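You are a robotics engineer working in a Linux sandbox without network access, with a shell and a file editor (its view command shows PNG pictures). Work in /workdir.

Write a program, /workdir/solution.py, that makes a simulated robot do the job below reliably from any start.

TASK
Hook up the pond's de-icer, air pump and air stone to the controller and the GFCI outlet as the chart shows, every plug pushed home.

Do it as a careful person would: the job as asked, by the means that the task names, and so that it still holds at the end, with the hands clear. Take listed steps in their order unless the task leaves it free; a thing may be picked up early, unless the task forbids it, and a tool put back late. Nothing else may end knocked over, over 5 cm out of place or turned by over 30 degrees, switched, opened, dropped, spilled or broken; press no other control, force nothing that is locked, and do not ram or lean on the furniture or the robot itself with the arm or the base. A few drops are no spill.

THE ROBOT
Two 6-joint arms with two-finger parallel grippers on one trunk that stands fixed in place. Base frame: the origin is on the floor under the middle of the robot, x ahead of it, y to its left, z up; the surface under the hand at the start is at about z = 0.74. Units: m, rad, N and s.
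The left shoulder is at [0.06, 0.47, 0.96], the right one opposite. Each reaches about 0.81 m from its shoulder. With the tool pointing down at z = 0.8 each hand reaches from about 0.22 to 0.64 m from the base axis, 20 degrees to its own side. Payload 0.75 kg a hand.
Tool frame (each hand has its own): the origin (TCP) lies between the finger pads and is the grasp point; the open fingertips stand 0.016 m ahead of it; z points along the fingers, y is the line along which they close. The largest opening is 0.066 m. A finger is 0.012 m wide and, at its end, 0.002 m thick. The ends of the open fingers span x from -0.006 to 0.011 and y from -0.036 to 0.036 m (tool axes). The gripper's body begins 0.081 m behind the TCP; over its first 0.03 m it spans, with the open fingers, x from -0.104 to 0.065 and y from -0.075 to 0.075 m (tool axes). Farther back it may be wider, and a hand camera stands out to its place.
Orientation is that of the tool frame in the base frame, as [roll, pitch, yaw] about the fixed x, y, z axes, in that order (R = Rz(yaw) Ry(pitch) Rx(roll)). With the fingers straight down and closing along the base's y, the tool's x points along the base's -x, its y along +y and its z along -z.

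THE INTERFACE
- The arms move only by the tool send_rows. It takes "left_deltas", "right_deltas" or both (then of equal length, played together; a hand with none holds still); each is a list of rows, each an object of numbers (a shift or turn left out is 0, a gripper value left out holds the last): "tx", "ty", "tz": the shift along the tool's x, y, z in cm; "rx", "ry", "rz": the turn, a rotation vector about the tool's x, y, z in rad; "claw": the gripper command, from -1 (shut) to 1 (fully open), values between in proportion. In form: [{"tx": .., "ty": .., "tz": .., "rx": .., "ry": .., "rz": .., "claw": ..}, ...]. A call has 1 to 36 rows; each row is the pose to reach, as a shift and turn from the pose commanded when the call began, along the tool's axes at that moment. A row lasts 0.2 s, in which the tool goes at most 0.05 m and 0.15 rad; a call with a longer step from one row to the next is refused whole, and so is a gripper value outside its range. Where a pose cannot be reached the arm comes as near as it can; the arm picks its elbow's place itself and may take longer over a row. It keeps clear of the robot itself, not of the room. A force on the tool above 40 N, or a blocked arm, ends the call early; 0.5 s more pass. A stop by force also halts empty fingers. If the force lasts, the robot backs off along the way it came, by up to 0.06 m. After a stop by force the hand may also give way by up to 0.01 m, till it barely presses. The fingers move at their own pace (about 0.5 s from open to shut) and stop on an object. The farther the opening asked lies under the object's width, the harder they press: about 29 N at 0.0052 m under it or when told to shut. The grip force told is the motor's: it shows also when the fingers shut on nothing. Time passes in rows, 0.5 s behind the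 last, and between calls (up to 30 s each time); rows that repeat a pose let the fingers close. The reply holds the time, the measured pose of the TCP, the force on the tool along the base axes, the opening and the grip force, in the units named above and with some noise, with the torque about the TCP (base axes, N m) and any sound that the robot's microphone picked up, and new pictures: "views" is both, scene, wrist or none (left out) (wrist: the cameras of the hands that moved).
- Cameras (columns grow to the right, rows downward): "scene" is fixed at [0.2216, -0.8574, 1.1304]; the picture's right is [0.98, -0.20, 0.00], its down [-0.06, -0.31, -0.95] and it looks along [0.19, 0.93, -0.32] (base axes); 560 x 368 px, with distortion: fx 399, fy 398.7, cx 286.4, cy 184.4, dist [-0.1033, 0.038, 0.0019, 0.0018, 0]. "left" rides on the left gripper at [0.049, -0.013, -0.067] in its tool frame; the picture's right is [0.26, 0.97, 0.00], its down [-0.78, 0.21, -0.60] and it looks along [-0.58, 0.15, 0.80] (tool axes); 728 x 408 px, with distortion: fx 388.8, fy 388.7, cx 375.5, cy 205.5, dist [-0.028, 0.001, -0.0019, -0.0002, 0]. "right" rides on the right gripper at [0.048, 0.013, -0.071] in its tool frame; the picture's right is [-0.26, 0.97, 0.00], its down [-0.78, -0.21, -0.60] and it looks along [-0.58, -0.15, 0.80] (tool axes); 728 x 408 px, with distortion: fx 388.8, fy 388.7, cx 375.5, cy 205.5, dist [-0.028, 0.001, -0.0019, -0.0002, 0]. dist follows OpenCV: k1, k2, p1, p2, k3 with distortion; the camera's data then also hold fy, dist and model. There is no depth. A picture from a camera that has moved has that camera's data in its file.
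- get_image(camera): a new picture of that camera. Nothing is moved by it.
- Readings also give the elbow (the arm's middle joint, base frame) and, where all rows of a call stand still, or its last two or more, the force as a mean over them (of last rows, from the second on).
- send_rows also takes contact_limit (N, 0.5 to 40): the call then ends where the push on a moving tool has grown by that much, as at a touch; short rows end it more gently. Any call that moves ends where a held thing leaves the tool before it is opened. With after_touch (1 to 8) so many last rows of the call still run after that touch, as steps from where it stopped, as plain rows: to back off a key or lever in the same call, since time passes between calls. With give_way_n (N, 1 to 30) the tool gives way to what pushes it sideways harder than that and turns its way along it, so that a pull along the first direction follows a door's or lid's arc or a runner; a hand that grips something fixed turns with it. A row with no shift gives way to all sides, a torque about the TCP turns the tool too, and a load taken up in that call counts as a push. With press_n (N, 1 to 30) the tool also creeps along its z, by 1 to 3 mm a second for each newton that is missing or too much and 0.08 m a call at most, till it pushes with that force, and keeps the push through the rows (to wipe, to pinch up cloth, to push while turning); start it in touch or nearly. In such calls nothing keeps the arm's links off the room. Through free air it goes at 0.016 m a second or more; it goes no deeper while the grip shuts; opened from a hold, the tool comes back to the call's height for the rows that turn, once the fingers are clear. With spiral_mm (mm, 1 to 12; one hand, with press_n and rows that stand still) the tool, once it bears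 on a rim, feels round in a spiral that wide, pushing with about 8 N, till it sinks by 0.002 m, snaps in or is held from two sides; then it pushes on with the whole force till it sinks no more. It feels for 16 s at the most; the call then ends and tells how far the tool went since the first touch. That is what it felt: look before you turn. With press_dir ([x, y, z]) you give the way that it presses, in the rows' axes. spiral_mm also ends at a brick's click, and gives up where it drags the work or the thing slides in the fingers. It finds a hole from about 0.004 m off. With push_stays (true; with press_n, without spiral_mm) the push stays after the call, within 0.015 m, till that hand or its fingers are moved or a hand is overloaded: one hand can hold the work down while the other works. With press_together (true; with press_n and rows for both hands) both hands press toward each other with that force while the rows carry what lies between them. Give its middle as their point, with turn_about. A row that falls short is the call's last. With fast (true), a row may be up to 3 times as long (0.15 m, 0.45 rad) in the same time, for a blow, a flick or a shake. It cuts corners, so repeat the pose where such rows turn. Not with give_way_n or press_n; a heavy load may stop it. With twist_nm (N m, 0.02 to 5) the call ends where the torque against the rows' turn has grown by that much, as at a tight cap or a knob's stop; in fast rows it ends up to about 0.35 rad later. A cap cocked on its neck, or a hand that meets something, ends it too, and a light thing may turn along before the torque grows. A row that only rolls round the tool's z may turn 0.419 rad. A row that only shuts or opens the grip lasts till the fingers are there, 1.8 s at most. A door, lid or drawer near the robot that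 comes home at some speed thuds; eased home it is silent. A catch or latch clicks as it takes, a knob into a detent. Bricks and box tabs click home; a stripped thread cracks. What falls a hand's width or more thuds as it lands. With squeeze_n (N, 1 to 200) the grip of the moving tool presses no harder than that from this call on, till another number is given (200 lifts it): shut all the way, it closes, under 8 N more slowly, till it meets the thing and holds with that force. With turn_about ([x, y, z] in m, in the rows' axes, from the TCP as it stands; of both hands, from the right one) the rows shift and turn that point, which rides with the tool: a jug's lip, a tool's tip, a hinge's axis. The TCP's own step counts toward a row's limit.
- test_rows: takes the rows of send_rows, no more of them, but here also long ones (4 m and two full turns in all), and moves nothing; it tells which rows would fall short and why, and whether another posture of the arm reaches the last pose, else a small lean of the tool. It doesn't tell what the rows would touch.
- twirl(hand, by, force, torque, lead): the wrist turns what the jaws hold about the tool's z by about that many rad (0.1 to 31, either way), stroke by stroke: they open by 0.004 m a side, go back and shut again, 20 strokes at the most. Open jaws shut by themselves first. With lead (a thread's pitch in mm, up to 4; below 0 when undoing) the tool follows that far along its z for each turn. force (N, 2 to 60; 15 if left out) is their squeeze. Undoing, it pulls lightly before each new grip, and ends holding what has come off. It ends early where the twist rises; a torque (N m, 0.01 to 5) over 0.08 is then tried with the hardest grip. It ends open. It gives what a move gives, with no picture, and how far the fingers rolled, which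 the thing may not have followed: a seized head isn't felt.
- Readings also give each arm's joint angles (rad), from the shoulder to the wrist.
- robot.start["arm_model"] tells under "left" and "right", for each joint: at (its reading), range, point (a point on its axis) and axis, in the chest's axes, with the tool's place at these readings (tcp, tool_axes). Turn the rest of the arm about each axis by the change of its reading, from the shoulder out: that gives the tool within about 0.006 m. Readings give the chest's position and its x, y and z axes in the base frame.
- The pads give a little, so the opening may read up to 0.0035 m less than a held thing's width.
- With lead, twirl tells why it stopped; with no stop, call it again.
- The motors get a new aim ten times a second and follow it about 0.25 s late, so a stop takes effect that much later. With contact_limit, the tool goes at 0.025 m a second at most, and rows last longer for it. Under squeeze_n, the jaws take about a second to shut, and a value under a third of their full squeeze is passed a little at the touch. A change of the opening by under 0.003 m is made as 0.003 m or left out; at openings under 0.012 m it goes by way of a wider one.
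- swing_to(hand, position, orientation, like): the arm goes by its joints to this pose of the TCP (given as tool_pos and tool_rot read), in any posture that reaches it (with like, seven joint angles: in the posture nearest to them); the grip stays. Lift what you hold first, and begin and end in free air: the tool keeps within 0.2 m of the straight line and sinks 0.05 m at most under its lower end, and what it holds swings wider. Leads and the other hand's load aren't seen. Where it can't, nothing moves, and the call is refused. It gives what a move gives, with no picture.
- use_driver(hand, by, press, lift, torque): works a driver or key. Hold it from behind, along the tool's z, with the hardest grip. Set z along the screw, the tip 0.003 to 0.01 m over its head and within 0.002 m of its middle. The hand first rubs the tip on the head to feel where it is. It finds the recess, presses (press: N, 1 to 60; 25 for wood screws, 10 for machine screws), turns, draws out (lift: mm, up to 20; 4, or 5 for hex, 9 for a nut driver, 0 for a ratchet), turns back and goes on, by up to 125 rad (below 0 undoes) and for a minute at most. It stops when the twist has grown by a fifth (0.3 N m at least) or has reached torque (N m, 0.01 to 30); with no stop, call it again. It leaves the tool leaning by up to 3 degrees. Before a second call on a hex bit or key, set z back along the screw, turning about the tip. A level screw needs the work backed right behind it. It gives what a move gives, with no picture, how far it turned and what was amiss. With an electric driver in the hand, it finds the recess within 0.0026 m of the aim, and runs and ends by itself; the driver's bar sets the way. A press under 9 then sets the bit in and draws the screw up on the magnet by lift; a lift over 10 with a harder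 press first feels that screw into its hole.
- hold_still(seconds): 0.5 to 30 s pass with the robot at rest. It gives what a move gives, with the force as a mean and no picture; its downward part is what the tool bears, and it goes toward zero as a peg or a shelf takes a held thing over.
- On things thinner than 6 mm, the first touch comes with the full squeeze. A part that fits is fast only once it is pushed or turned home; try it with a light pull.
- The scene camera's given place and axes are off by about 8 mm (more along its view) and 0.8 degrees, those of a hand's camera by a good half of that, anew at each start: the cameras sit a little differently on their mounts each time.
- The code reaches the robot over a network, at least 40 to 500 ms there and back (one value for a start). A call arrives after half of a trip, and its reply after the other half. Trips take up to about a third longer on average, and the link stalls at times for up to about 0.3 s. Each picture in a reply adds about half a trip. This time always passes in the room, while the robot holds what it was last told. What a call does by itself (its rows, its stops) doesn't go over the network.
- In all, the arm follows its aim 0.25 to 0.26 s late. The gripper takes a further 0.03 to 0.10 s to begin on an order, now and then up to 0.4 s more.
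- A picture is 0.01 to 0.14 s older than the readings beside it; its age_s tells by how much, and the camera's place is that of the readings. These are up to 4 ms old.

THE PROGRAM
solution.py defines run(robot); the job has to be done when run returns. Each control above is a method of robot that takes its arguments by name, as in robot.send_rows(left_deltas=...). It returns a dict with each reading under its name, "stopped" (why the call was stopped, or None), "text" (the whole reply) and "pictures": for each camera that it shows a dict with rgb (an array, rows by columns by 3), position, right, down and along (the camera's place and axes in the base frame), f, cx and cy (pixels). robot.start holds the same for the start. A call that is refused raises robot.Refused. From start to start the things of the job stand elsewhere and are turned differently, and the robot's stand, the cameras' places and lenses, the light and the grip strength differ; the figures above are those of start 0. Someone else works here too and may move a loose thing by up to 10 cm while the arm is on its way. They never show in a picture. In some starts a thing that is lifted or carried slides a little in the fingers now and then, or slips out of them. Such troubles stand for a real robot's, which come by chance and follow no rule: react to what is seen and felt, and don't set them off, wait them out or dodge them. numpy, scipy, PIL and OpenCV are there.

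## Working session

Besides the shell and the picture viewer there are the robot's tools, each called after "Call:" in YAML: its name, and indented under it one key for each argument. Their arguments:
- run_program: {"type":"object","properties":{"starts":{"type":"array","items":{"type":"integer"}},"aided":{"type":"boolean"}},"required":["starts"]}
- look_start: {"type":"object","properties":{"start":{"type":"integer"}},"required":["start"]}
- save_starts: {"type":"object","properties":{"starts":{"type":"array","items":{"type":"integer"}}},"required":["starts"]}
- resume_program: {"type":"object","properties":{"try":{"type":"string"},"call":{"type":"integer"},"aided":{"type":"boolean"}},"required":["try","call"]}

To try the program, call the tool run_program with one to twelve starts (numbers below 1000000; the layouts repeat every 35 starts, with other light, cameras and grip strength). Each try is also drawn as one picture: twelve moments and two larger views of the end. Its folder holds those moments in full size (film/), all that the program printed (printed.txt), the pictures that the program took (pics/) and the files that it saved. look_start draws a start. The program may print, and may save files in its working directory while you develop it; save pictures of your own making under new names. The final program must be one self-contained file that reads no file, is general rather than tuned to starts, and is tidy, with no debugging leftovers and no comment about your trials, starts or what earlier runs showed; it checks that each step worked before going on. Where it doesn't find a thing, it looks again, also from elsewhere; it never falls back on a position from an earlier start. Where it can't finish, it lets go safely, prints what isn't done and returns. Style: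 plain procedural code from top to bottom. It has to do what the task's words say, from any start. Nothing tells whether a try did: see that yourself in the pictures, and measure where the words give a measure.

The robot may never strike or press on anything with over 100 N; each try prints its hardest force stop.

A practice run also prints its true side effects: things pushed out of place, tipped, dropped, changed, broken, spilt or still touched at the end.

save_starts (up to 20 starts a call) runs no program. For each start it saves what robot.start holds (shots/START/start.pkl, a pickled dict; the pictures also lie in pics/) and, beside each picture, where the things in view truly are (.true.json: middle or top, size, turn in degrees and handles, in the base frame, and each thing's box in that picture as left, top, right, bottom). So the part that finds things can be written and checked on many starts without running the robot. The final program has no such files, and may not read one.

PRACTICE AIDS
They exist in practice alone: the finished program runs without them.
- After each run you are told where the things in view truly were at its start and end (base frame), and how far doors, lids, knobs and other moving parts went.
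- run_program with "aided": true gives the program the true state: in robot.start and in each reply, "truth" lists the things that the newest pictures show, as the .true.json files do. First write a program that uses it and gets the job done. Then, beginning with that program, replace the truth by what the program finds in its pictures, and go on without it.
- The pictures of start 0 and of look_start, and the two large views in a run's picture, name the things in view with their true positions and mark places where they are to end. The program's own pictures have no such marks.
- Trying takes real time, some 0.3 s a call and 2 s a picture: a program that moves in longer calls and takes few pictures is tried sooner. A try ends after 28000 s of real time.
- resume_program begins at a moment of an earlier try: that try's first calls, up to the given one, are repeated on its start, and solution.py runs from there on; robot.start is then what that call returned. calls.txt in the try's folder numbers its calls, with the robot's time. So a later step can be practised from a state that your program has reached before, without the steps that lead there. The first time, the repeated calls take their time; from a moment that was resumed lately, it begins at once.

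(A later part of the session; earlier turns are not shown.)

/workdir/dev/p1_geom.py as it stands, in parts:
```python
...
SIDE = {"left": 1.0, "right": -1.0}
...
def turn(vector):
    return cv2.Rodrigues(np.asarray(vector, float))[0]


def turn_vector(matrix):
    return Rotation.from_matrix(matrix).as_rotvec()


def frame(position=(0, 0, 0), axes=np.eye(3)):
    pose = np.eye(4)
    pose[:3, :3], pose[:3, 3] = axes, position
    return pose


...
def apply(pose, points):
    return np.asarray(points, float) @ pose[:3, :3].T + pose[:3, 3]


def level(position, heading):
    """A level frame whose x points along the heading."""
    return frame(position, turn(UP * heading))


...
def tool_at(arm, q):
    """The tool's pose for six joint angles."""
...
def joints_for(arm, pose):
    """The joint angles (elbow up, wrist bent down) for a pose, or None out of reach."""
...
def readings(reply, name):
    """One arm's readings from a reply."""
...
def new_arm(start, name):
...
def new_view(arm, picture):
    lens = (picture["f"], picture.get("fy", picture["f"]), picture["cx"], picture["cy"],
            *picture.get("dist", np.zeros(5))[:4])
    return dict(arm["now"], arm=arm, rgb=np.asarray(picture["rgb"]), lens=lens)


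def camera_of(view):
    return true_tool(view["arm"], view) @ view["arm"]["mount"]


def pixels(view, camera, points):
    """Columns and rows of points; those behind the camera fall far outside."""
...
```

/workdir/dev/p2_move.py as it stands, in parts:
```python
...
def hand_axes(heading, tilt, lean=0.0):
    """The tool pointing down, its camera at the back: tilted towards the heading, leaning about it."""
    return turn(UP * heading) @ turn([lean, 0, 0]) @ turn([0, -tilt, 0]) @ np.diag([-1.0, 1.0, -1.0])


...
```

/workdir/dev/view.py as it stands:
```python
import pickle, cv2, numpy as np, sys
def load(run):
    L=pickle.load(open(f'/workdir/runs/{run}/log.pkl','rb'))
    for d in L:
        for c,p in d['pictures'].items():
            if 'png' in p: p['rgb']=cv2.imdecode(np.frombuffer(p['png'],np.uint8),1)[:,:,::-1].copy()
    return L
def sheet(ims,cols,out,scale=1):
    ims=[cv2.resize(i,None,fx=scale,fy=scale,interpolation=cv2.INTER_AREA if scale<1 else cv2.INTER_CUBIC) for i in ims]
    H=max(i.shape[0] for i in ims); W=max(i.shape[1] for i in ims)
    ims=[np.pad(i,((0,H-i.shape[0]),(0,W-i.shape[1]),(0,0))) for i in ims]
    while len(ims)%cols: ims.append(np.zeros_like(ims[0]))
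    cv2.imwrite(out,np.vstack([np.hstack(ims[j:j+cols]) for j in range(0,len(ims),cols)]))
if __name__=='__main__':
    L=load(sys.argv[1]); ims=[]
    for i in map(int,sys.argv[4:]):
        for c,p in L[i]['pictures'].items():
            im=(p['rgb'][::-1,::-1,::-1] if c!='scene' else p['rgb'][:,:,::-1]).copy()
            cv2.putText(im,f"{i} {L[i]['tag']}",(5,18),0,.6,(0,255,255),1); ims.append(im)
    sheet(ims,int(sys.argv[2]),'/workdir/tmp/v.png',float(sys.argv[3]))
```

View /workdir/runs/005_start0/film.png

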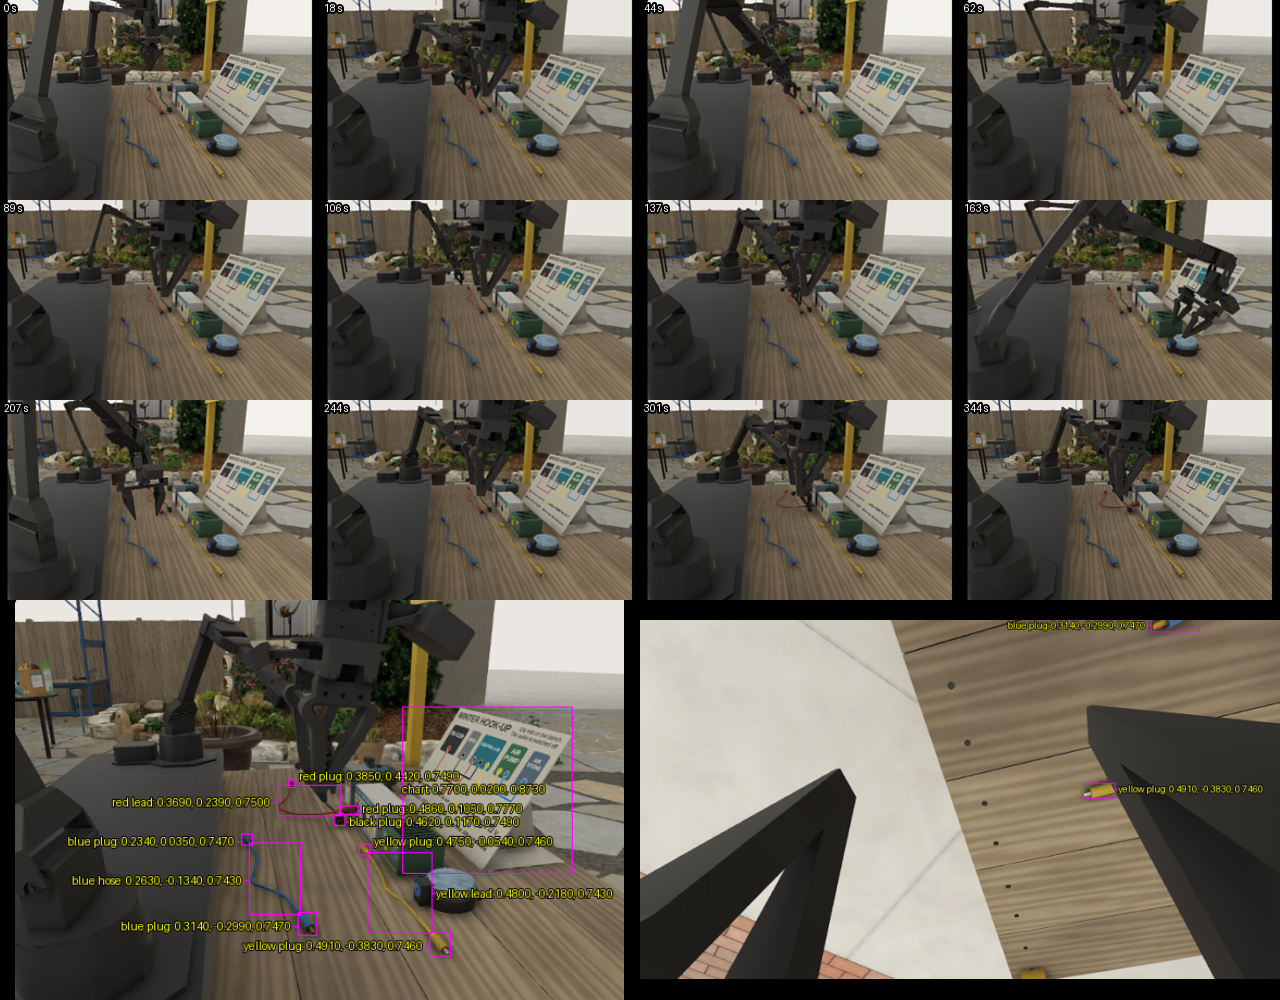

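```bash
cd /workdir; python3 - <<'E'
import sys; sys.path.insert(0,'dev')
from view import load
L=load('005_start0')
print([(i,d['tag']) for i,d in enumerate(L) if d['pictures']])
print(set(k for d in L for k in d))
E
```

```text
[(0, ''), (3, 'survey'), (4, 'survey'), (5, 'survey'), (6, 'survey'), (7, 'survey'), (8, 'survey'), (9, 'survey'), (10, 'survey'), (11, 'survey'), (13, 'survey'), (14, 'survey'), (15, 'survey'), (16, 'survey'), (17, 'survey'), (18, 'survey'), (19, 'survey'), (20, 'survey'), (21, 'survey'), (24, 'mains'), (27, 'mains'), (30, 'mains'), (34, 'mains'), (37, 'red'), (40, 'red'), (43, 'red'), (47, 'red'), (50, 'iec'), (53, 'iec'), (56, 'iec'), (60, 'iec'), (64, 'yellow'), (67, 'yellow'), (70, 'yellow'), (74, 'yellow'), (77, 'blue'), (80, 'blue'), (83, 'blue'), (87, 'blue'), (136, 'grasp'), (145, 'grasp'), (146, 'grasp'), (147, 'insert'), (153, 'insert'), (159, 'insert'), (165, 'insert'), (171, 'insert'), (177, 'insert'), (183, 'insert'), (185, 'release'), (187, 'release')]
{'left_grasp_force', 'arm_model', 'right_grasp_force', 'right_tool_pos', 'chest position', 'left_ft_torque', 'stopped', 'right_ft_torque', 'right_grip_width', 'right_force', 'left_elbow', 'left_grip_width', 'tag', 'left_joint angles', 'qc', 'chest axes', "left joints allow a turn about the tool's z of", 'right_tool_rot', 'left_tool_pos', 'left_mean force', 'args', 'text', 'left_tool_rot', "right joints allow a turn about the tool's z of", 'right_joint angles', 'right_mean force', 'left_force', 'truth', 'time_s', 'right_elbow', 'pictures', 'call'}
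```

```bash
cd /workdir; python3 dev/view.py 005_start0 3 0.75 136 145 146 147 153 159 165 171 177 183 185 187
```

```text
(no output)
```

View /workdir/tmp/v.png

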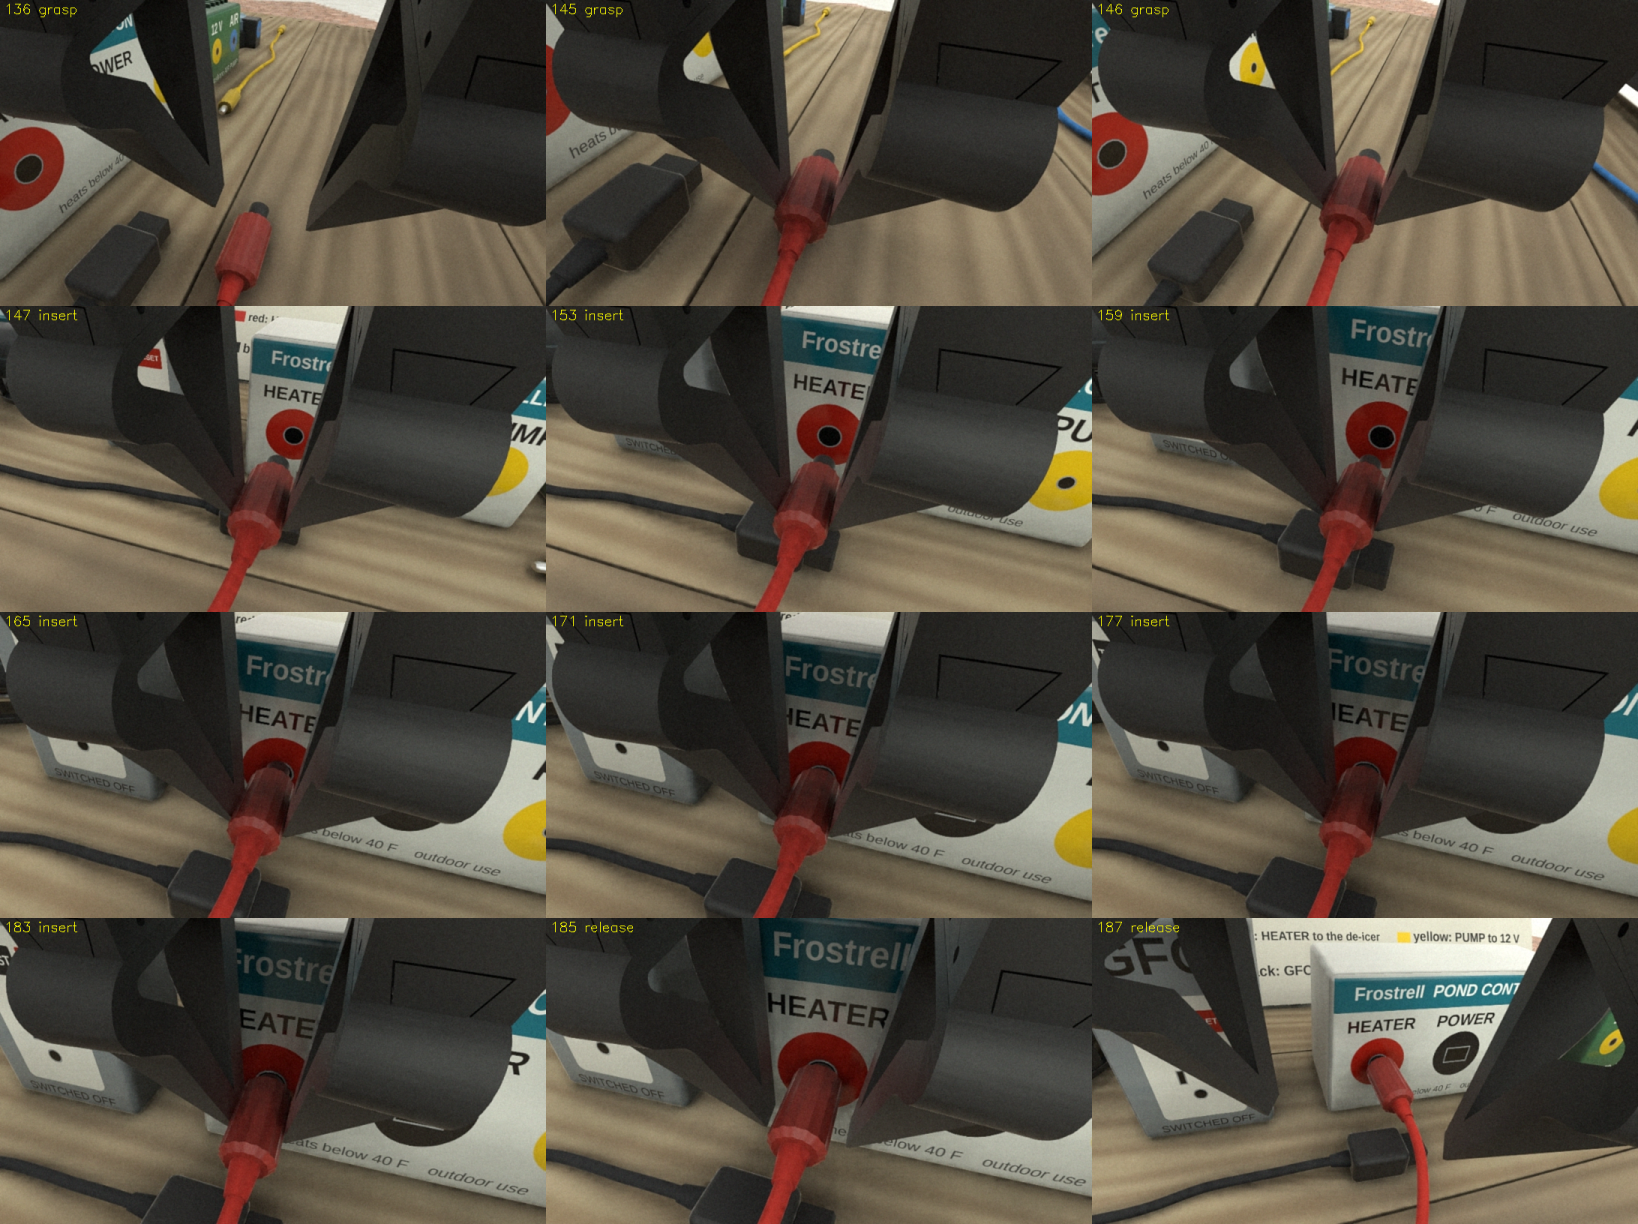

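```bash
cd /workdir; python3 - <<'E'
import sys; sys.path.insert(0,'dev')
from view import *
L=load('005_start0')
ims=[]
for i in (159,165,171,177,183,185):
    im=L[i]['pictures']['left']['rgb'][::-1,::-1,::-1]
    im=(255*(im/255.)**0.6).astype(np.uint8)
    ims.append(im[150:370,270:450].copy())
im=L[187]['pictures']['left']['rgb'][::-1,::-1,::-1]
ims.append(cv2.resize((255*(im/255.)**0.6).astype(np.uint8)[150:260,345:435].copy(),None,fx=2,fy=2,interpolation=cv2.INTER_CUBIC))
sheet(ims,4,'tmp/v.png',2.2)
for i in range(146,188):
    t=L[i].get('truth')
    if t: print(i,[(x['centre'],x.get('yaw'),x.get('tilt')) for x in t if x['name']=='red plug'])
E
```

```text
146 [([0.416, 0.526, 0.749], 0.0, 90), ([0.406, 0.098, 0.782], 180.0, 89)]
147 [([0.389, 0.454, 0.749], -17.0, 90), ([0.43, 0.106, 0.791], -91.0, 90)]
148 [([0.391, 0.453, 0.749], -17.0, 90), ([0.451, 0.111, 0.767], -91.0, 89)]
149 [([0.389, 0.45, 0.749], -17.0, 90), ([0.456, 0.105, 0.771], -91.0, 90)]
150 [([0.389, 0.45, 0.749], -17.0, 90), ([0.456, 0.104, 0.772], -91.0, 90)]
151 [([0.389, 0.449, 0.749], -17.0, 90), ([0.455, 0.104, 0.773], -91.0, 90)]
152 [([0.388, 0.449, 0.749], -17.0, 90), ([0.456, 0.104, 0.777], -91.0, 90)]
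153 [([0.388, 0.449, 0.749], -17.0, 90), ([0.456, 0.104, 0.777], -91.0, 90)]
154 [([0.389, 0.449, 0.749], -17.0, 90), ([0.465, 0.109, 0.769], -91.0, 90)]
155 [([0.386, 0.445, 0.749], -15.0, 90), ([0.47, 0.103, 0.775], -91.0, 90)]
156 [([0.386, 0.445, 0.749], -15.0, 90), ([0.471, 0.102, 0.775], -91.0, 90)]
157 [([0.386, 0.445, 0.749], -15.0, 90), ([0.468, 0.106, 0.771], -91.0, 90)]
158 [([0.386, 0.445, 0.749], -14.0, 90), ([0.467, 0.107, 0.771], -91.0, 90)]
159 [([0.386, 0.445, 0.749], -14.0, 90), ([0.467, 0.107, 0.771], -91.0, 90)]
160 [([0.386, 0.445, 0.749], -14.0, 90), ([0.467, 0.107, 0.771], -91.0, 90)]
161 [([0.386, 0.445, 0.749], -14.0, 90), ([0.468, 0.108, 0.771], -91.0, 90)]
162 [([0.386, 0.445, 0.749], -14.0, 90), ([0.472, 0.108, 0.774], -91.0, 90)]
163 [([0.386, 0.445, 0.749], -14.0, 90), ([0.474, 0.107, 0.776], -91.0, 90)]
164 [([0.386, 0.445, 0.749], -15.0, 90), ([0.476, 0.106, 0.778], -91.0, 90)]
165 [([0.385, 0.444, 0.749], -15.0, 90), ([0.479, 0.106, 0.779], -91.0, 90)]
166 [([0.385, 0.444, 0.749], -15.0, 90), ([0.48, 0.105, 0.778], -91.0, 89)]
167 [([0.385, 0.444, 0.749], -15.0, 90), ([0.481, 0.105, 0.778], -91.0, 89)]
168 [([0.385, 0.444, 0.749], -14.0, 90), ([0.481, 0.105, 0.779], -91.0, 89)]
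169 [([0.385, 0.444, 0.749], -14.0, 90), ([0.482, 0.105, 0.779], -91.0, 89)]
170 [([0.385, 0.444, 0.749], -14.0, 90), ([0.483, 0.105, 0.779], -91.0, 89)]
171 [([0.385, 0.443, 0.749], -14.0, 90), ([0.484, 0.105, 0.779], -91.0, 89)]
172 [([0.385, 0.443, 0.749], -14.0, 90), ([0.485, 0.105, 0.779], -90.0, 89)]
173 [([0.385, 0.443, 0.749], -14.0, 90), ([0.485, 0.105, 0.778], -89.0, 91)]
174 [([0.385, 0.443, 0.749], -14.0, 90), ([0.485, 0.105, 0.777], -89.0, 92)]
175 [([0.385, 0.443, 0.749], -14.0, 90), ([0.485, 0.105, 0.777], -89.0, 93)]
176 [([0.385, 0.443, 0.749], -14.0, 90), ([0.486, 0.105, 0.777], -89.0, 93)]
177 [([0.385, 0.442, 0.749], -14.0, 90), ([0.486, 0.105, 0.776], -88.0, 94)]
178 [([0.385, 0.442, 0.749], -14.0, 90), ([0.486, 0.105, 0.776], -88.0, 94)]
179 [([0.385, 0.442, 0.749], -14.0, 90), ([0.486, 0.105, 0.776], -88.0, 95)]
180 [([0.385, 0.442, 0.749], -14.0, 90), ([0.486, 0.105, 0.776], -88.0, 95)]
181 [([0.385, 0.442, 0.749], -14.0, 90), ([0.486, 0.105, 0.776], -88.0, 95)]
182 [([0.385, 0.442, 0.749], -14.0, 90), ([0.486, 0.105, 0.776], -88.0, 95)]
183 [([0.385, 0.442, 0.749], -14.0, 90), ([0.486, 0.105, 0.776], -88.0, 95)]
184 [([0.385, 0.442, 0.749], -14.0, 90), ([0.486, 0.105, 0.776], -89.0, 95)]
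185 [([0.385, 0.442, 0.749], -13.0, 90), ([0.486, 0.105, 0.777], -89.0, 93)]
186 [([0.385, 0.442, 0.749], -13.0, 90), ([0.486, 0.105, 0.777], -90.0, 93)]
187 [([0.385, 0.442, 0.749], -13.0, 90), ([0.486, 0.105, 0.777], -90.0, 93)]
```

View /workdir/tmp/v.png

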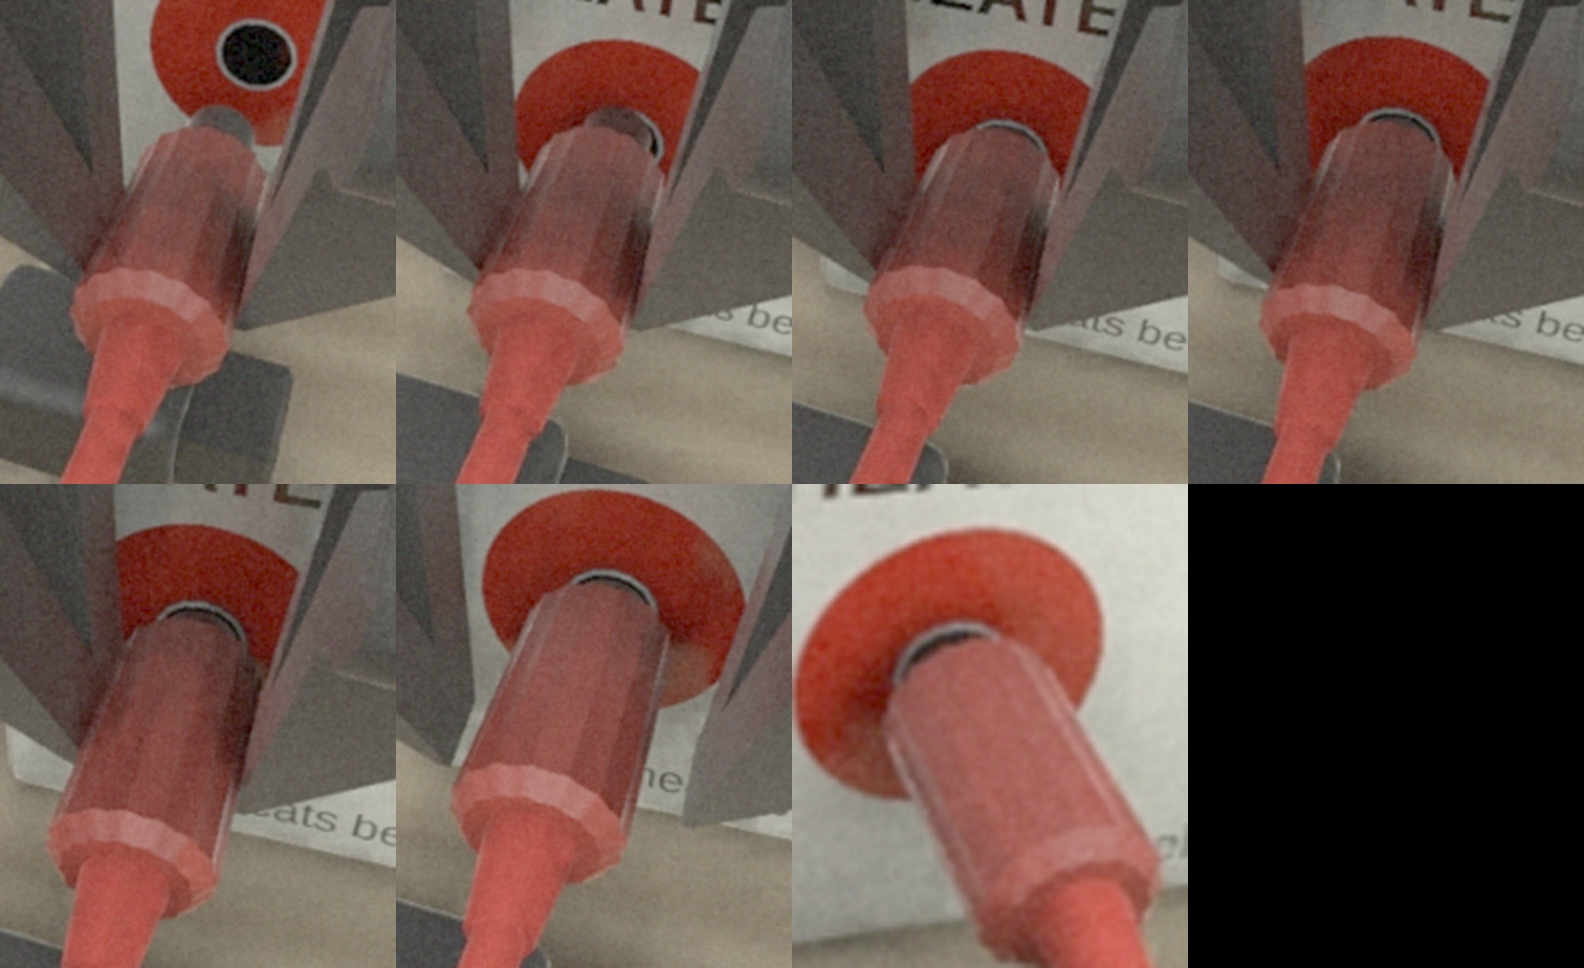

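```bash
cd /workdir; cat > dev/lib.py <<'E'
import sys, pickle
sys.path.insert(0,'/workdir/dev')
exec(open('/workdir/dev/p1_geom.py').read())
exec(open('/workdir/dev/p2_move.py').read())
from view import load, sheet
np.set_printoptions(precision=2, suppress=True, linewidth=170)
D=np.radians
def setup(run):
    L=load(run)
    arms={n:new_arm(L[0],n) for n in SIDE}
    row,cal=pickle.load(open(f'/workdir/runs/{run}/cal.pkl','rb'))
    for a,c in zip(arms.values(),cal):
        a['offsets'],a['mount'],a['wood'],a['shade']=c[:4]
    def view(i,name=None):
        name=name or [c for c in L[i]['pictures'] if c!='scene'][0]
        a=arms[name]; a['now']=readings(L[i],name)
        return new_view(a,L[i]['pictures'][name])
    return L,arms,row,view
def rectified(view,centre,axis,size=0.09,px=360,gamma=0.6):
    """virtual camera looking at centre, with axis pointing right"""
    cam=camera_of(view); z=centre-cam[:3,3]; z/=np.linalg.norm(z)
    x=axis-z*(axis@z); x/=np.linalg.norm(x); y=np.cross(z,x)
    u=(np.arange(px)-px/2)/px*size; v=(np.arange(px*2//3)-px/3)/px*size
    P=centre+u[None,:,None]*x+v[:,None,None]*y
    at=pixels(view,cam,P).astype(np.float32)
    im=cv2.remap(view['rgb'][:,:,::-1].copy(),at[...,0],at[...,1],cv2.INTER_CUBIC)
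    def proj(p):
        d=np.asarray(p)-cam[:3,3]; s=np.linalg.norm(centre-cam[:3,3])/(d@z)
        return np.stack([(d@x)*s/size*px+px/2,(d@y)*s/size*px+px/3],-1)
    return (255*(im/255.)**gamma).astype(np.uint8),proj
E
python3 - <<'E'
exec(open('/workdir/dev/lib.py').read())
L,arms,row,view=setup('005_start0')
P={'mains':((0.478,0.487,.752),87),'red':((0.418,0.525,.749),90),'iec':((0.461,0.117,.749),-93),'yellow':((0.491,-0.383,.746),-87),'blue':((0.314,-0.299,.747),-77)}
ims=[]
for i,d in enumerate(L):
    if d['pictures'] and d['tag'] in P:
        c,h=P[d['tag']]; f=level(np.add(c,[0,0,.0015]),D(h))
        im,proj=rectified(view(i),f[:3,3],f[:3,0],0.11,450)
        for x in (-0.026,0,0.026): cv2.circle(im,tuple(np.int32(proj(apply(f,[x,0,0])))),2,(0,255,0),-1)
        cv2.putText(im,str(i),(3,15),0,.5,(0,255,255)); ims.append(im)
sheet(ims,4,'/workdir/tmp/v.png')
E
```

```text
(no output)
```

View /workdir/tmp/v.png

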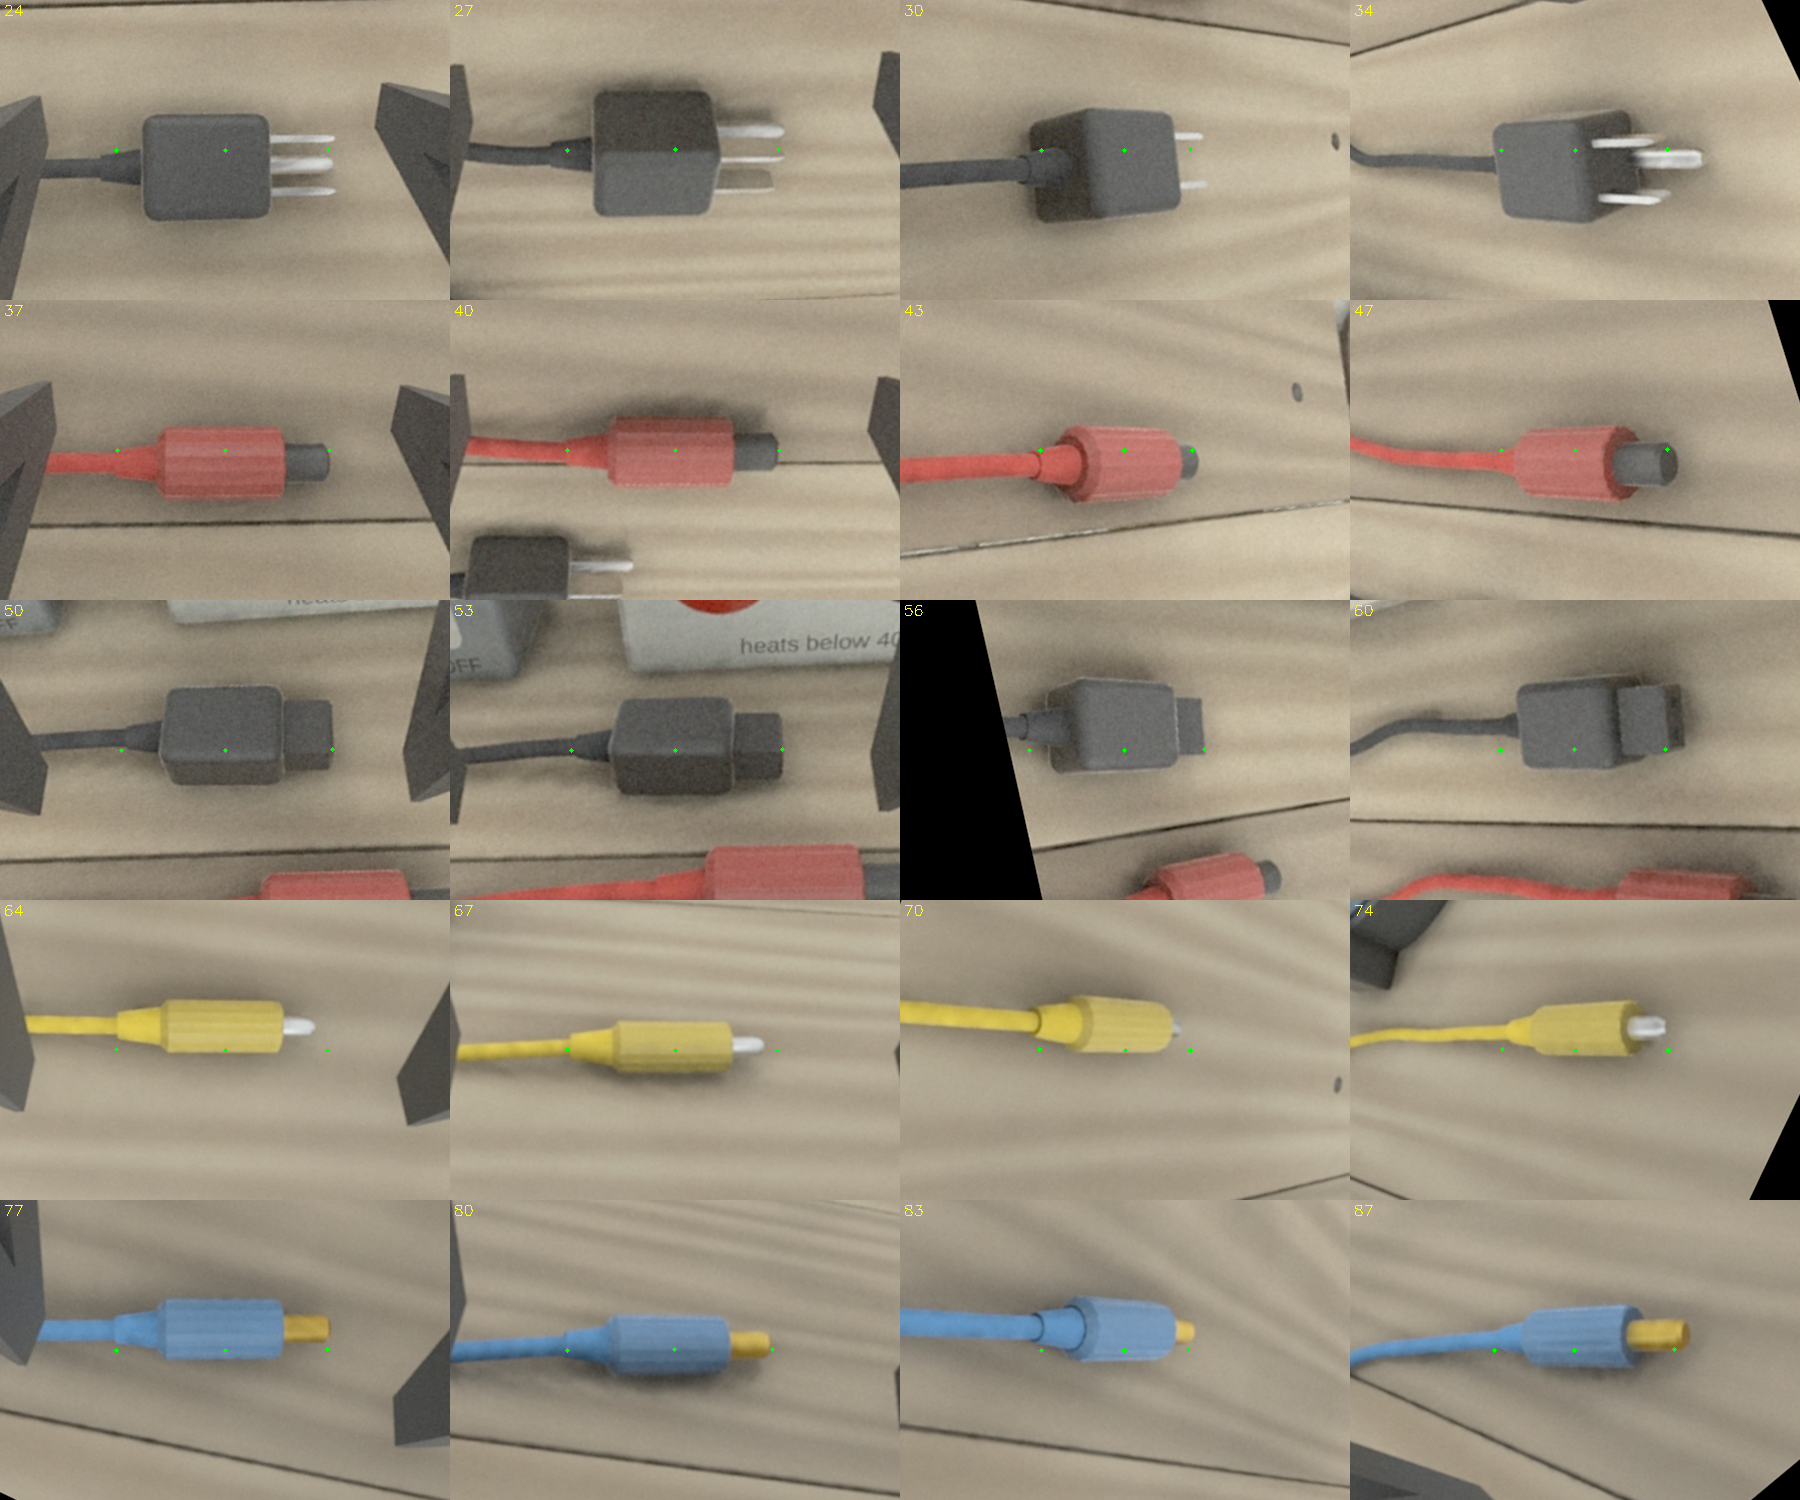

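```bash
cd /workdir; cat > dev/stiff.py <<'E'
exec(open('/workdir/dev/lib.py').read())
L,arms,row,view=setup('005_start0')
def jac(arm,q):
    T=tool_at(arm,q); J=[]
    for j in range(6):
        d=np.zeros(6); d[j]=1e-5; T2=tool_at(arm,q+d)
        J.append(np.r_[T2[:3,3]-T[:3,3],turn_vector(T2[:3,:3]@T[:3,:3].T)]/1e-5)
    return np.array(J).T
# replay commands
aim={n:readings(L[0],n)['read'] for n in SIDE}
for n in SIDE: aim[n]=frame(aim[n][:3,3],hand_axes(0,0))
rec=[]
for i,d in enumerate(L[1:],1):
    for n in SIDE:
        if d['call']=='swing_to' and d['args']['hand']==n:
            aim[n]=frame(d['args']['position'],Rotation.from_euler('xyz',d['args']['orientation']).as_matrix())
        if n+'_deltas' in d['args']:
            r=d['args'][n+'_deltas'][-1]
            aim[n]=aim[n]@frame(np.array([r['tx'],r['ty'],r['tz']])/100,turn([r['rx'],r['ry'],r['rz']]))
            s=readings(d,n); qc=joints_for(arms[n],aim[n]); q=joints_for(arms[n],s['read'])
            F=np.array(d.get(n+'_mean force',d[n+'_force']))
            tau=jac(arms[n],q).T@np.r_[F,d[n+'_ft_torque']]
            rec.append((i,n,d['tag'],qc,q,tau,s['q']))
if __name__=='__main__':
  for i,n,tag,qc,q,tau,qs in rec:
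    if tag in('steps',) or i>=147: print(i,(qc-q)*1e3,tau, (q-rec[0][4])[:0])
E
OMP_NUM_THREADS=1 python3 dev/stiff.py
```

```text
90 [  0.09  20.92 -21.91 -15.01 -23.63  19.45] [-0.36  0.22  1.49  0.11  1.    0.02] []
92 [ -0.62  -1.85 -18.25   7.24   1.68  -6.75] [-0.1  -0.01  0.8   0.07  0.6   0.02] []
93 [  2.49  -0.23 -20.39  -4.34   5.05   1.67] [-0.18  0.31  1.64  0.07  0.95 -0.06] []
94 [  0.44  -1.81 -22.74  -0.31   8.15   0.13] [-0.21  0.08  1.32  0.07  0.81 -0.02] []
95 [  2.79  -7.64 -13.95  -1.09   1.91   2.14] [-0.46  0.17  1.5  -0.02  0.87 -0.04] []
96 [  1.8   -9.41 -12.97   2.4    3.43   4.62] [-0.22  0.05  1.15  0.03  0.66 -0.03] []
97 [  4.86  -7.27 -14.4   -5.84   3.21   6.24] [-0.32  0.1   1.65  0.1   0.97  0.02] []
98 [  0.95  -6.32 -15.81   1.89   4.9    2.12] [-0.65  0.87  2.36  0.11  1.21 -0.  ] []
99 [  0.34 -10.31  -8.66   1.39  -2.     2.05] [-0.65  0.08  1.4  -0.12  0.87 -0.06] []
100 [ 2.35 -7.83 -9.87  1.53  2.78  2.56] [ 0.2  -0.24 -0.42 -0.05 -0.11 -0.04] []
101 [  1.18  -6.89 -12.52  -0.07   1.81   5.35] [-0.02  0.29  1.74  0.14  0.93 -0.03] []
102 [ -2.12 -10.3   -8.78  -3.11  -1.58   2.16] [-0.07  0.2   0.72  0.03  0.39 -0.02] []
103 [ -2.85 -13.14  -5.27  -6.55  -4.88   0.82] [ 0.1   0.44  0.22  0.13 -0.05  0.03] []
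104 [ -3.8  -15.94  -3.31  -1.11  -5.31  -3.39] [ 0.2  -0.34 -0.68  0.03 -0.28  0.04] []
105 [ -3.14 -18.15  -0.94  -4.68  -7.75  -3.44] [ 0.08 -0.27 -0.81 -0.01 -0.38  0.04] []
106 [ -2.33 -21.48   2.62  -2.16  -7.75  -1.86] [ 0.4  -0.32 -1.41 -0.01 -0.77  0.03] []
107 [ -3.41 -25.13   5.95  -4.42 -11.1   -1.71] [ 0.08  0.07 -1.16 -0.04 -0.72  0.05] []
108 [ -2.6  -27.19   3.46  -6.39 -11.02  -0.01] [-0.2  -0.51 -1.97 -0.31 -1.01 -0.03] []
109 [ -2.43 -30.24  -0.67  -3.94  -0.93   1.23] [ 0.29 -0.06 -1.62 -0.04 -0.95  0.04] []
110 [ -0.69 -31.96   0.03  -7.69  -1.63   0.15] [ 0.21  0.2  -1.5  -0.08 -1.01  0.01] []
111 [ -1.28 -31.56  -0.36  -6.26   0.04   0.99] [ 0.3   0.06 -1.68 -0.01 -1.04  0.06] []
112 [ -1.24 -30.55  -1.48  -7.91  -0.39   1.74] [ 0.79  0.18 -1.59  0.08 -1.05  0.03] []
113 [ -2.05 -32.15  -0.88   0.    -0.95  -2.56] [-0.09  0.29 -0.94 -0.12 -0.72  0.  ] []
114 [ -2.83 -36.18   2.75   0.79  -1.92  -5.37] [ 0.43 -0.32 -2.12 -0.07 -1.2   0.04] []
115 [ -1.1  -31.89   1.77  -3.32  -3.81   3.32] [-0.07  0.44 -1.67 -0.22 -1.1  -0.01] []
116 [ -0.11 -32.14   0.42  -6.98  -1.92   4.13] [ 0.24 -0.11 -1.83 -0.13 -1.04  0.01] []
117 [ -2.53 -33.24   1.37  -5.26  -2.45  -1.83] [ 0.19  0.72 -1.32 -0.08 -1.02  0.01] []
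118 [ -2.44 -29.85  -3.28  -5.47   0.77  -3.38] [ 0.29  0.06 -1.98 -0.13 -1.2   0.02] []
119 [ -1.9  -29.85  -1.73 -11.56  -2.58   1.46] [ 0.39  0.37 -1.52 -0.01 -1.04  0.03] []
120 [ -5.34 -30.44  -2.25  -2.75  -3.42  -0.56] [ 0.31  0.6  -1.6  -0.05 -1.17  0.03] []
121 [ -2.76 -33.15   0.57  -5.55  -6.51   1.56] [ 0.15  0.3  -1.48 -0.09 -0.92  0.05] []
122 [  0.25 -29.58  -3.04  -2.53  -3.47   4.54] [ 0.51  0.68 -0.74  0.11 -0.66  0.02] []
123 [  2.72 -26.48  -5.4    0.79  -1.92   5.13] [-0.26  0.27 -0.88 -0.18 -0.59 -0.02] []
124 [  3.53 -22.25 -10.42   4.24   3.37   5.52] [-0.14  0.36  0.23 -0.04 -0.02 -0.02] []
125 [  1.17 -19.35 -11.52   0.61  -0.68  -0.53] [-0.35  0.49  0.98 -0.01  0.42 -0.03] []
126 [  3.33 -16.32 -12.39  -0.23  -0.24   2.2 ] [-0.29  0.78  0.82  0.03  0.26 -0.  ] []
127 [  2.56 -12.84 -12.95  -3.67   0.04   2.32] [-0.23  0.58  1.36  0.06  0.59 -0.02] []
128 [  1.94 -10.76 -13.52  -0.82   1.15   4.27] [0.14 0.4  1.15 0.15 0.49 0.  ] []
129 [  1.12  -7.45 -14.36   2.04   4.58   2.47] [-0.06  0.13  1.26  0.17  0.7   0.03] []
130 [ 0.14 -8.27 -9.61  1.83 -7.52  0.38] [-0.12 -0.29  1.25  0.08  0.81 -0.02] []
131 [  3.01  -4.9  -13.06  -1.04  -1.6    3.61] [-0.1  -0.27  0.5   0.03  0.49  0.01] []
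132 [  2.7   -5.29 -12.36  -1.07  -1.97   3.4 ] [-0.08 -0.08  0.62  0.04  0.52 -0.01] []
133 [  2.9   -5.41 -12.15  -1.6   -1.43   5.88] [-0.26 -0.11  0.66  0.03  0.57  0.04] []
134 [  2.14  -5.11 -13.2    1.22   0.12   2.97] [-0.22 -0.16  0.6  -0.01  0.53 -0.01] []
147 [  0.71 -11.09   4.68  -2.91  -7.56   5.1 ] [ 0.   -0.77 -0.91 -0.17 -0.3  -0.03] []
148 [  2.11  -8.1  -15.09  -0.01  -1.27  -0.07] [-0.76 -0.21  1.59 -0.08  1.31 -0.05] []
149 [  4.18 -18.52  -9.86  -6.09  -1.15   5.7 ] [-0.04  0.69  1.52  0.21  0.72  0.01] []
150 [  1.41 -29.74  -1.45   1.21  -4.81  -4.17] [ 0.29  0.46 -0.46  0.03 -0.4  -0.  ] []
151 [ -0.55 -39.12   4.88  -1.89  -7.05   2.14] [ 0.7   0.14 -1.79 -0.06 -1.23  0.01] []
152 [ -1.24 -38.61   7.88  -3.72  -7.49   9.01] [ 0.44  0.64 -1.47 -0.08 -1.22 -0.03] []
153 [ -1.11 -38.2    7.47  -3.74  -7.45   9.15] [ 0.4   0.46 -1.55 -0.1  -1.18 -0.02] []
154 [ -0.62  -3.52 -15.17  -0.79  -0.77  -2.31] [-0.27  0.57  1.78  0.13  0.99 -0.01] []
155 [ -0.63 -10.3   -3.24  -7.84  -9.15  11.88] [-0.38  0.51  1.78  0.1   1.13 -0.01] []
156 [ -0.83 -17.48   8.77  -8.86  -9.3   11.19] [ 0.25 -0.48 -1.09 -0.04 -0.54  0.02] []
157 [  0.29 -25.06   5.43  -7.89  -3.78   6.11] [-0.1  -0.72 -1.68 -0.21 -0.89  0.03] []
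158 [  1.09 -31.42   0.06  -7.84  -5.67   3.12] [ 0.2   1.01  0.37  0.06 -0.15 -0.04] []
159 [  0.95 -31.25   0.52  -8.04  -6.29   3.3 ] [-0.01  0.88  0.24  0.01 -0.2  -0.02] []
160 [ -2.48 -27.24  -6.22  -5.5   -5.33   1.33] [-0.05  1.17  1.21  0.09  0.42 -0.02] []
161 [ -3.16 -22.59 -15.38  -3.56  -1.42  -1.88] [ 0.04  1.25  1.34  0.13  0.44 -0.03] []
162 [  0.21 -18.75 -12.66  -4.87  -1.05   0.97] [-0.    0.83  1.69  0.2   0.83  0.01] []
163 [ -1.36 -14.38 -12.81  -5.63  -0.19   1.97] [-0.57  0.92  1.92  0.04  0.99 -0.04] []
164 [ -2.44 -10.65 -13.95  -4.22  -1.68  -1.26] [ 0.35  0.82  2.04  0.29  1.02 -0.05] []
165 [ -0.94  -9.93 -10.41  -6.27  -2.97   2.67] [-0.18  1.03  2.19  0.19  1.15 -0.02] []
166 [ -3.5  -10.75 -12.35  -5.68  -1.68   1.97] [ 0.16  0.77  2.12  0.28  1.12 -0.  ] []
167 [ -5.64 -10.79 -10.93  -5.68  -7.39  -2.37] [ 0.08  0.53  2.77  0.3   1.73 -0.01] []
168 [ -7.53  -8.53 -14.23  -7.05  -9.76  -1.47] [0.17 1.16 3.21 0.41 1.84 0.01] []
169 [ -8.38  -7.18 -15.36 -10.79 -13.14  -1.39] [ 0.36  0.9   3.61  0.48  2.22 -0.02] []
170 [-10.17  -5.93 -17.51 -10.41 -14.39  -6.34] [0.71 0.38 3.65 0.54 2.41 0.03] []
171 [-10.92  -5.62 -17.91 -11.79 -16.34  -7.94] [0.03 0.11 4.25 0.47 3.01 0.07] []
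172 [-13.22  -5.23 -18.55 -10.88 -20.87 -14.44] [0.1  0.02 4.31 0.53 3.1  0.13] []
173 [-15.31  -6.43 -19.63 -11.66 -22.17 -14.48] [ 0.25 -0.24  4.77  0.61  3.54  0.13] []
174 [-17.18  -4.94 -23.07 -13.98 -24.08 -15.05] [ 0.55 -0.06  5.27  0.72  3.89  0.13] []
175 [-18.91  -5.2  -23.53 -14.37 -29.55 -16.42] [ 1.14 -0.22  6.08  0.98  4.54  0.12] []
176 [-21.13  -3.28 -27.77 -14.99 -30.88 -16.68] [ 0.68 -0.5   6.61  0.92  5.09  0.13] []
177 [-23.44  -2.03 -31.52 -16.77 -32.72 -19.12] [ 0.88 -0.73  6.72  1.03  5.28  0.17] []
178 [-25.02  -0.51 -35.35 -17.62 -33.58 -17.69] [ 1.1  -0.99  7.02  1.14  5.62  0.18] []
179 [-25.87  -0.97 -35.81 -18.31 -34.74 -17.26] [ 1.29 -0.46  7.3   1.13  5.65  0.11] []
180 [-25.22  -7.06 -28.47 -19.18 -42.02  -5.05] [1.27 0.02 7.77 1.18 5.91 0.07] []
181 [-25.3   -7.17 -28.58 -21.49 -44.05  -4.54] [0.72 0.58 8.18 1.11 6.06 0.1 ] []
182 [-25.37  -7.34 -30.04 -22.48 -42.79  -8.2 ] [1.42 0.76 8.39 1.32 6.14 0.1 ] []
183 [-26.73  -4.84 -36.67 -19.44 -39.32 -14.41] [1.38 0.7  8.15 1.31 5.97 0.16] []
184 [-0.07 -1.38  3.22  1.54 -5.88 -4.24] [ 0.05 -4.47 -1.32 -0.22  0.57  0.01] []
185 [ 0.34 -7.19 -0.09  0.27 -4.79 -3.01] [ 0.01 -1.11 -0.37 -0.13  0.03 -0.06] []
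186 [  3.   -35.98   0.94   2.74   6.63  -5.36] [ 0.34 -0.16 -1.96 -0.13 -1.54 -0.  ] []
187 [  0.92 -33.21   8.34   3.55 -11.03  -2.91] [ 0.17  0.23 -1.52  0.   -0.9   0.01] []
```

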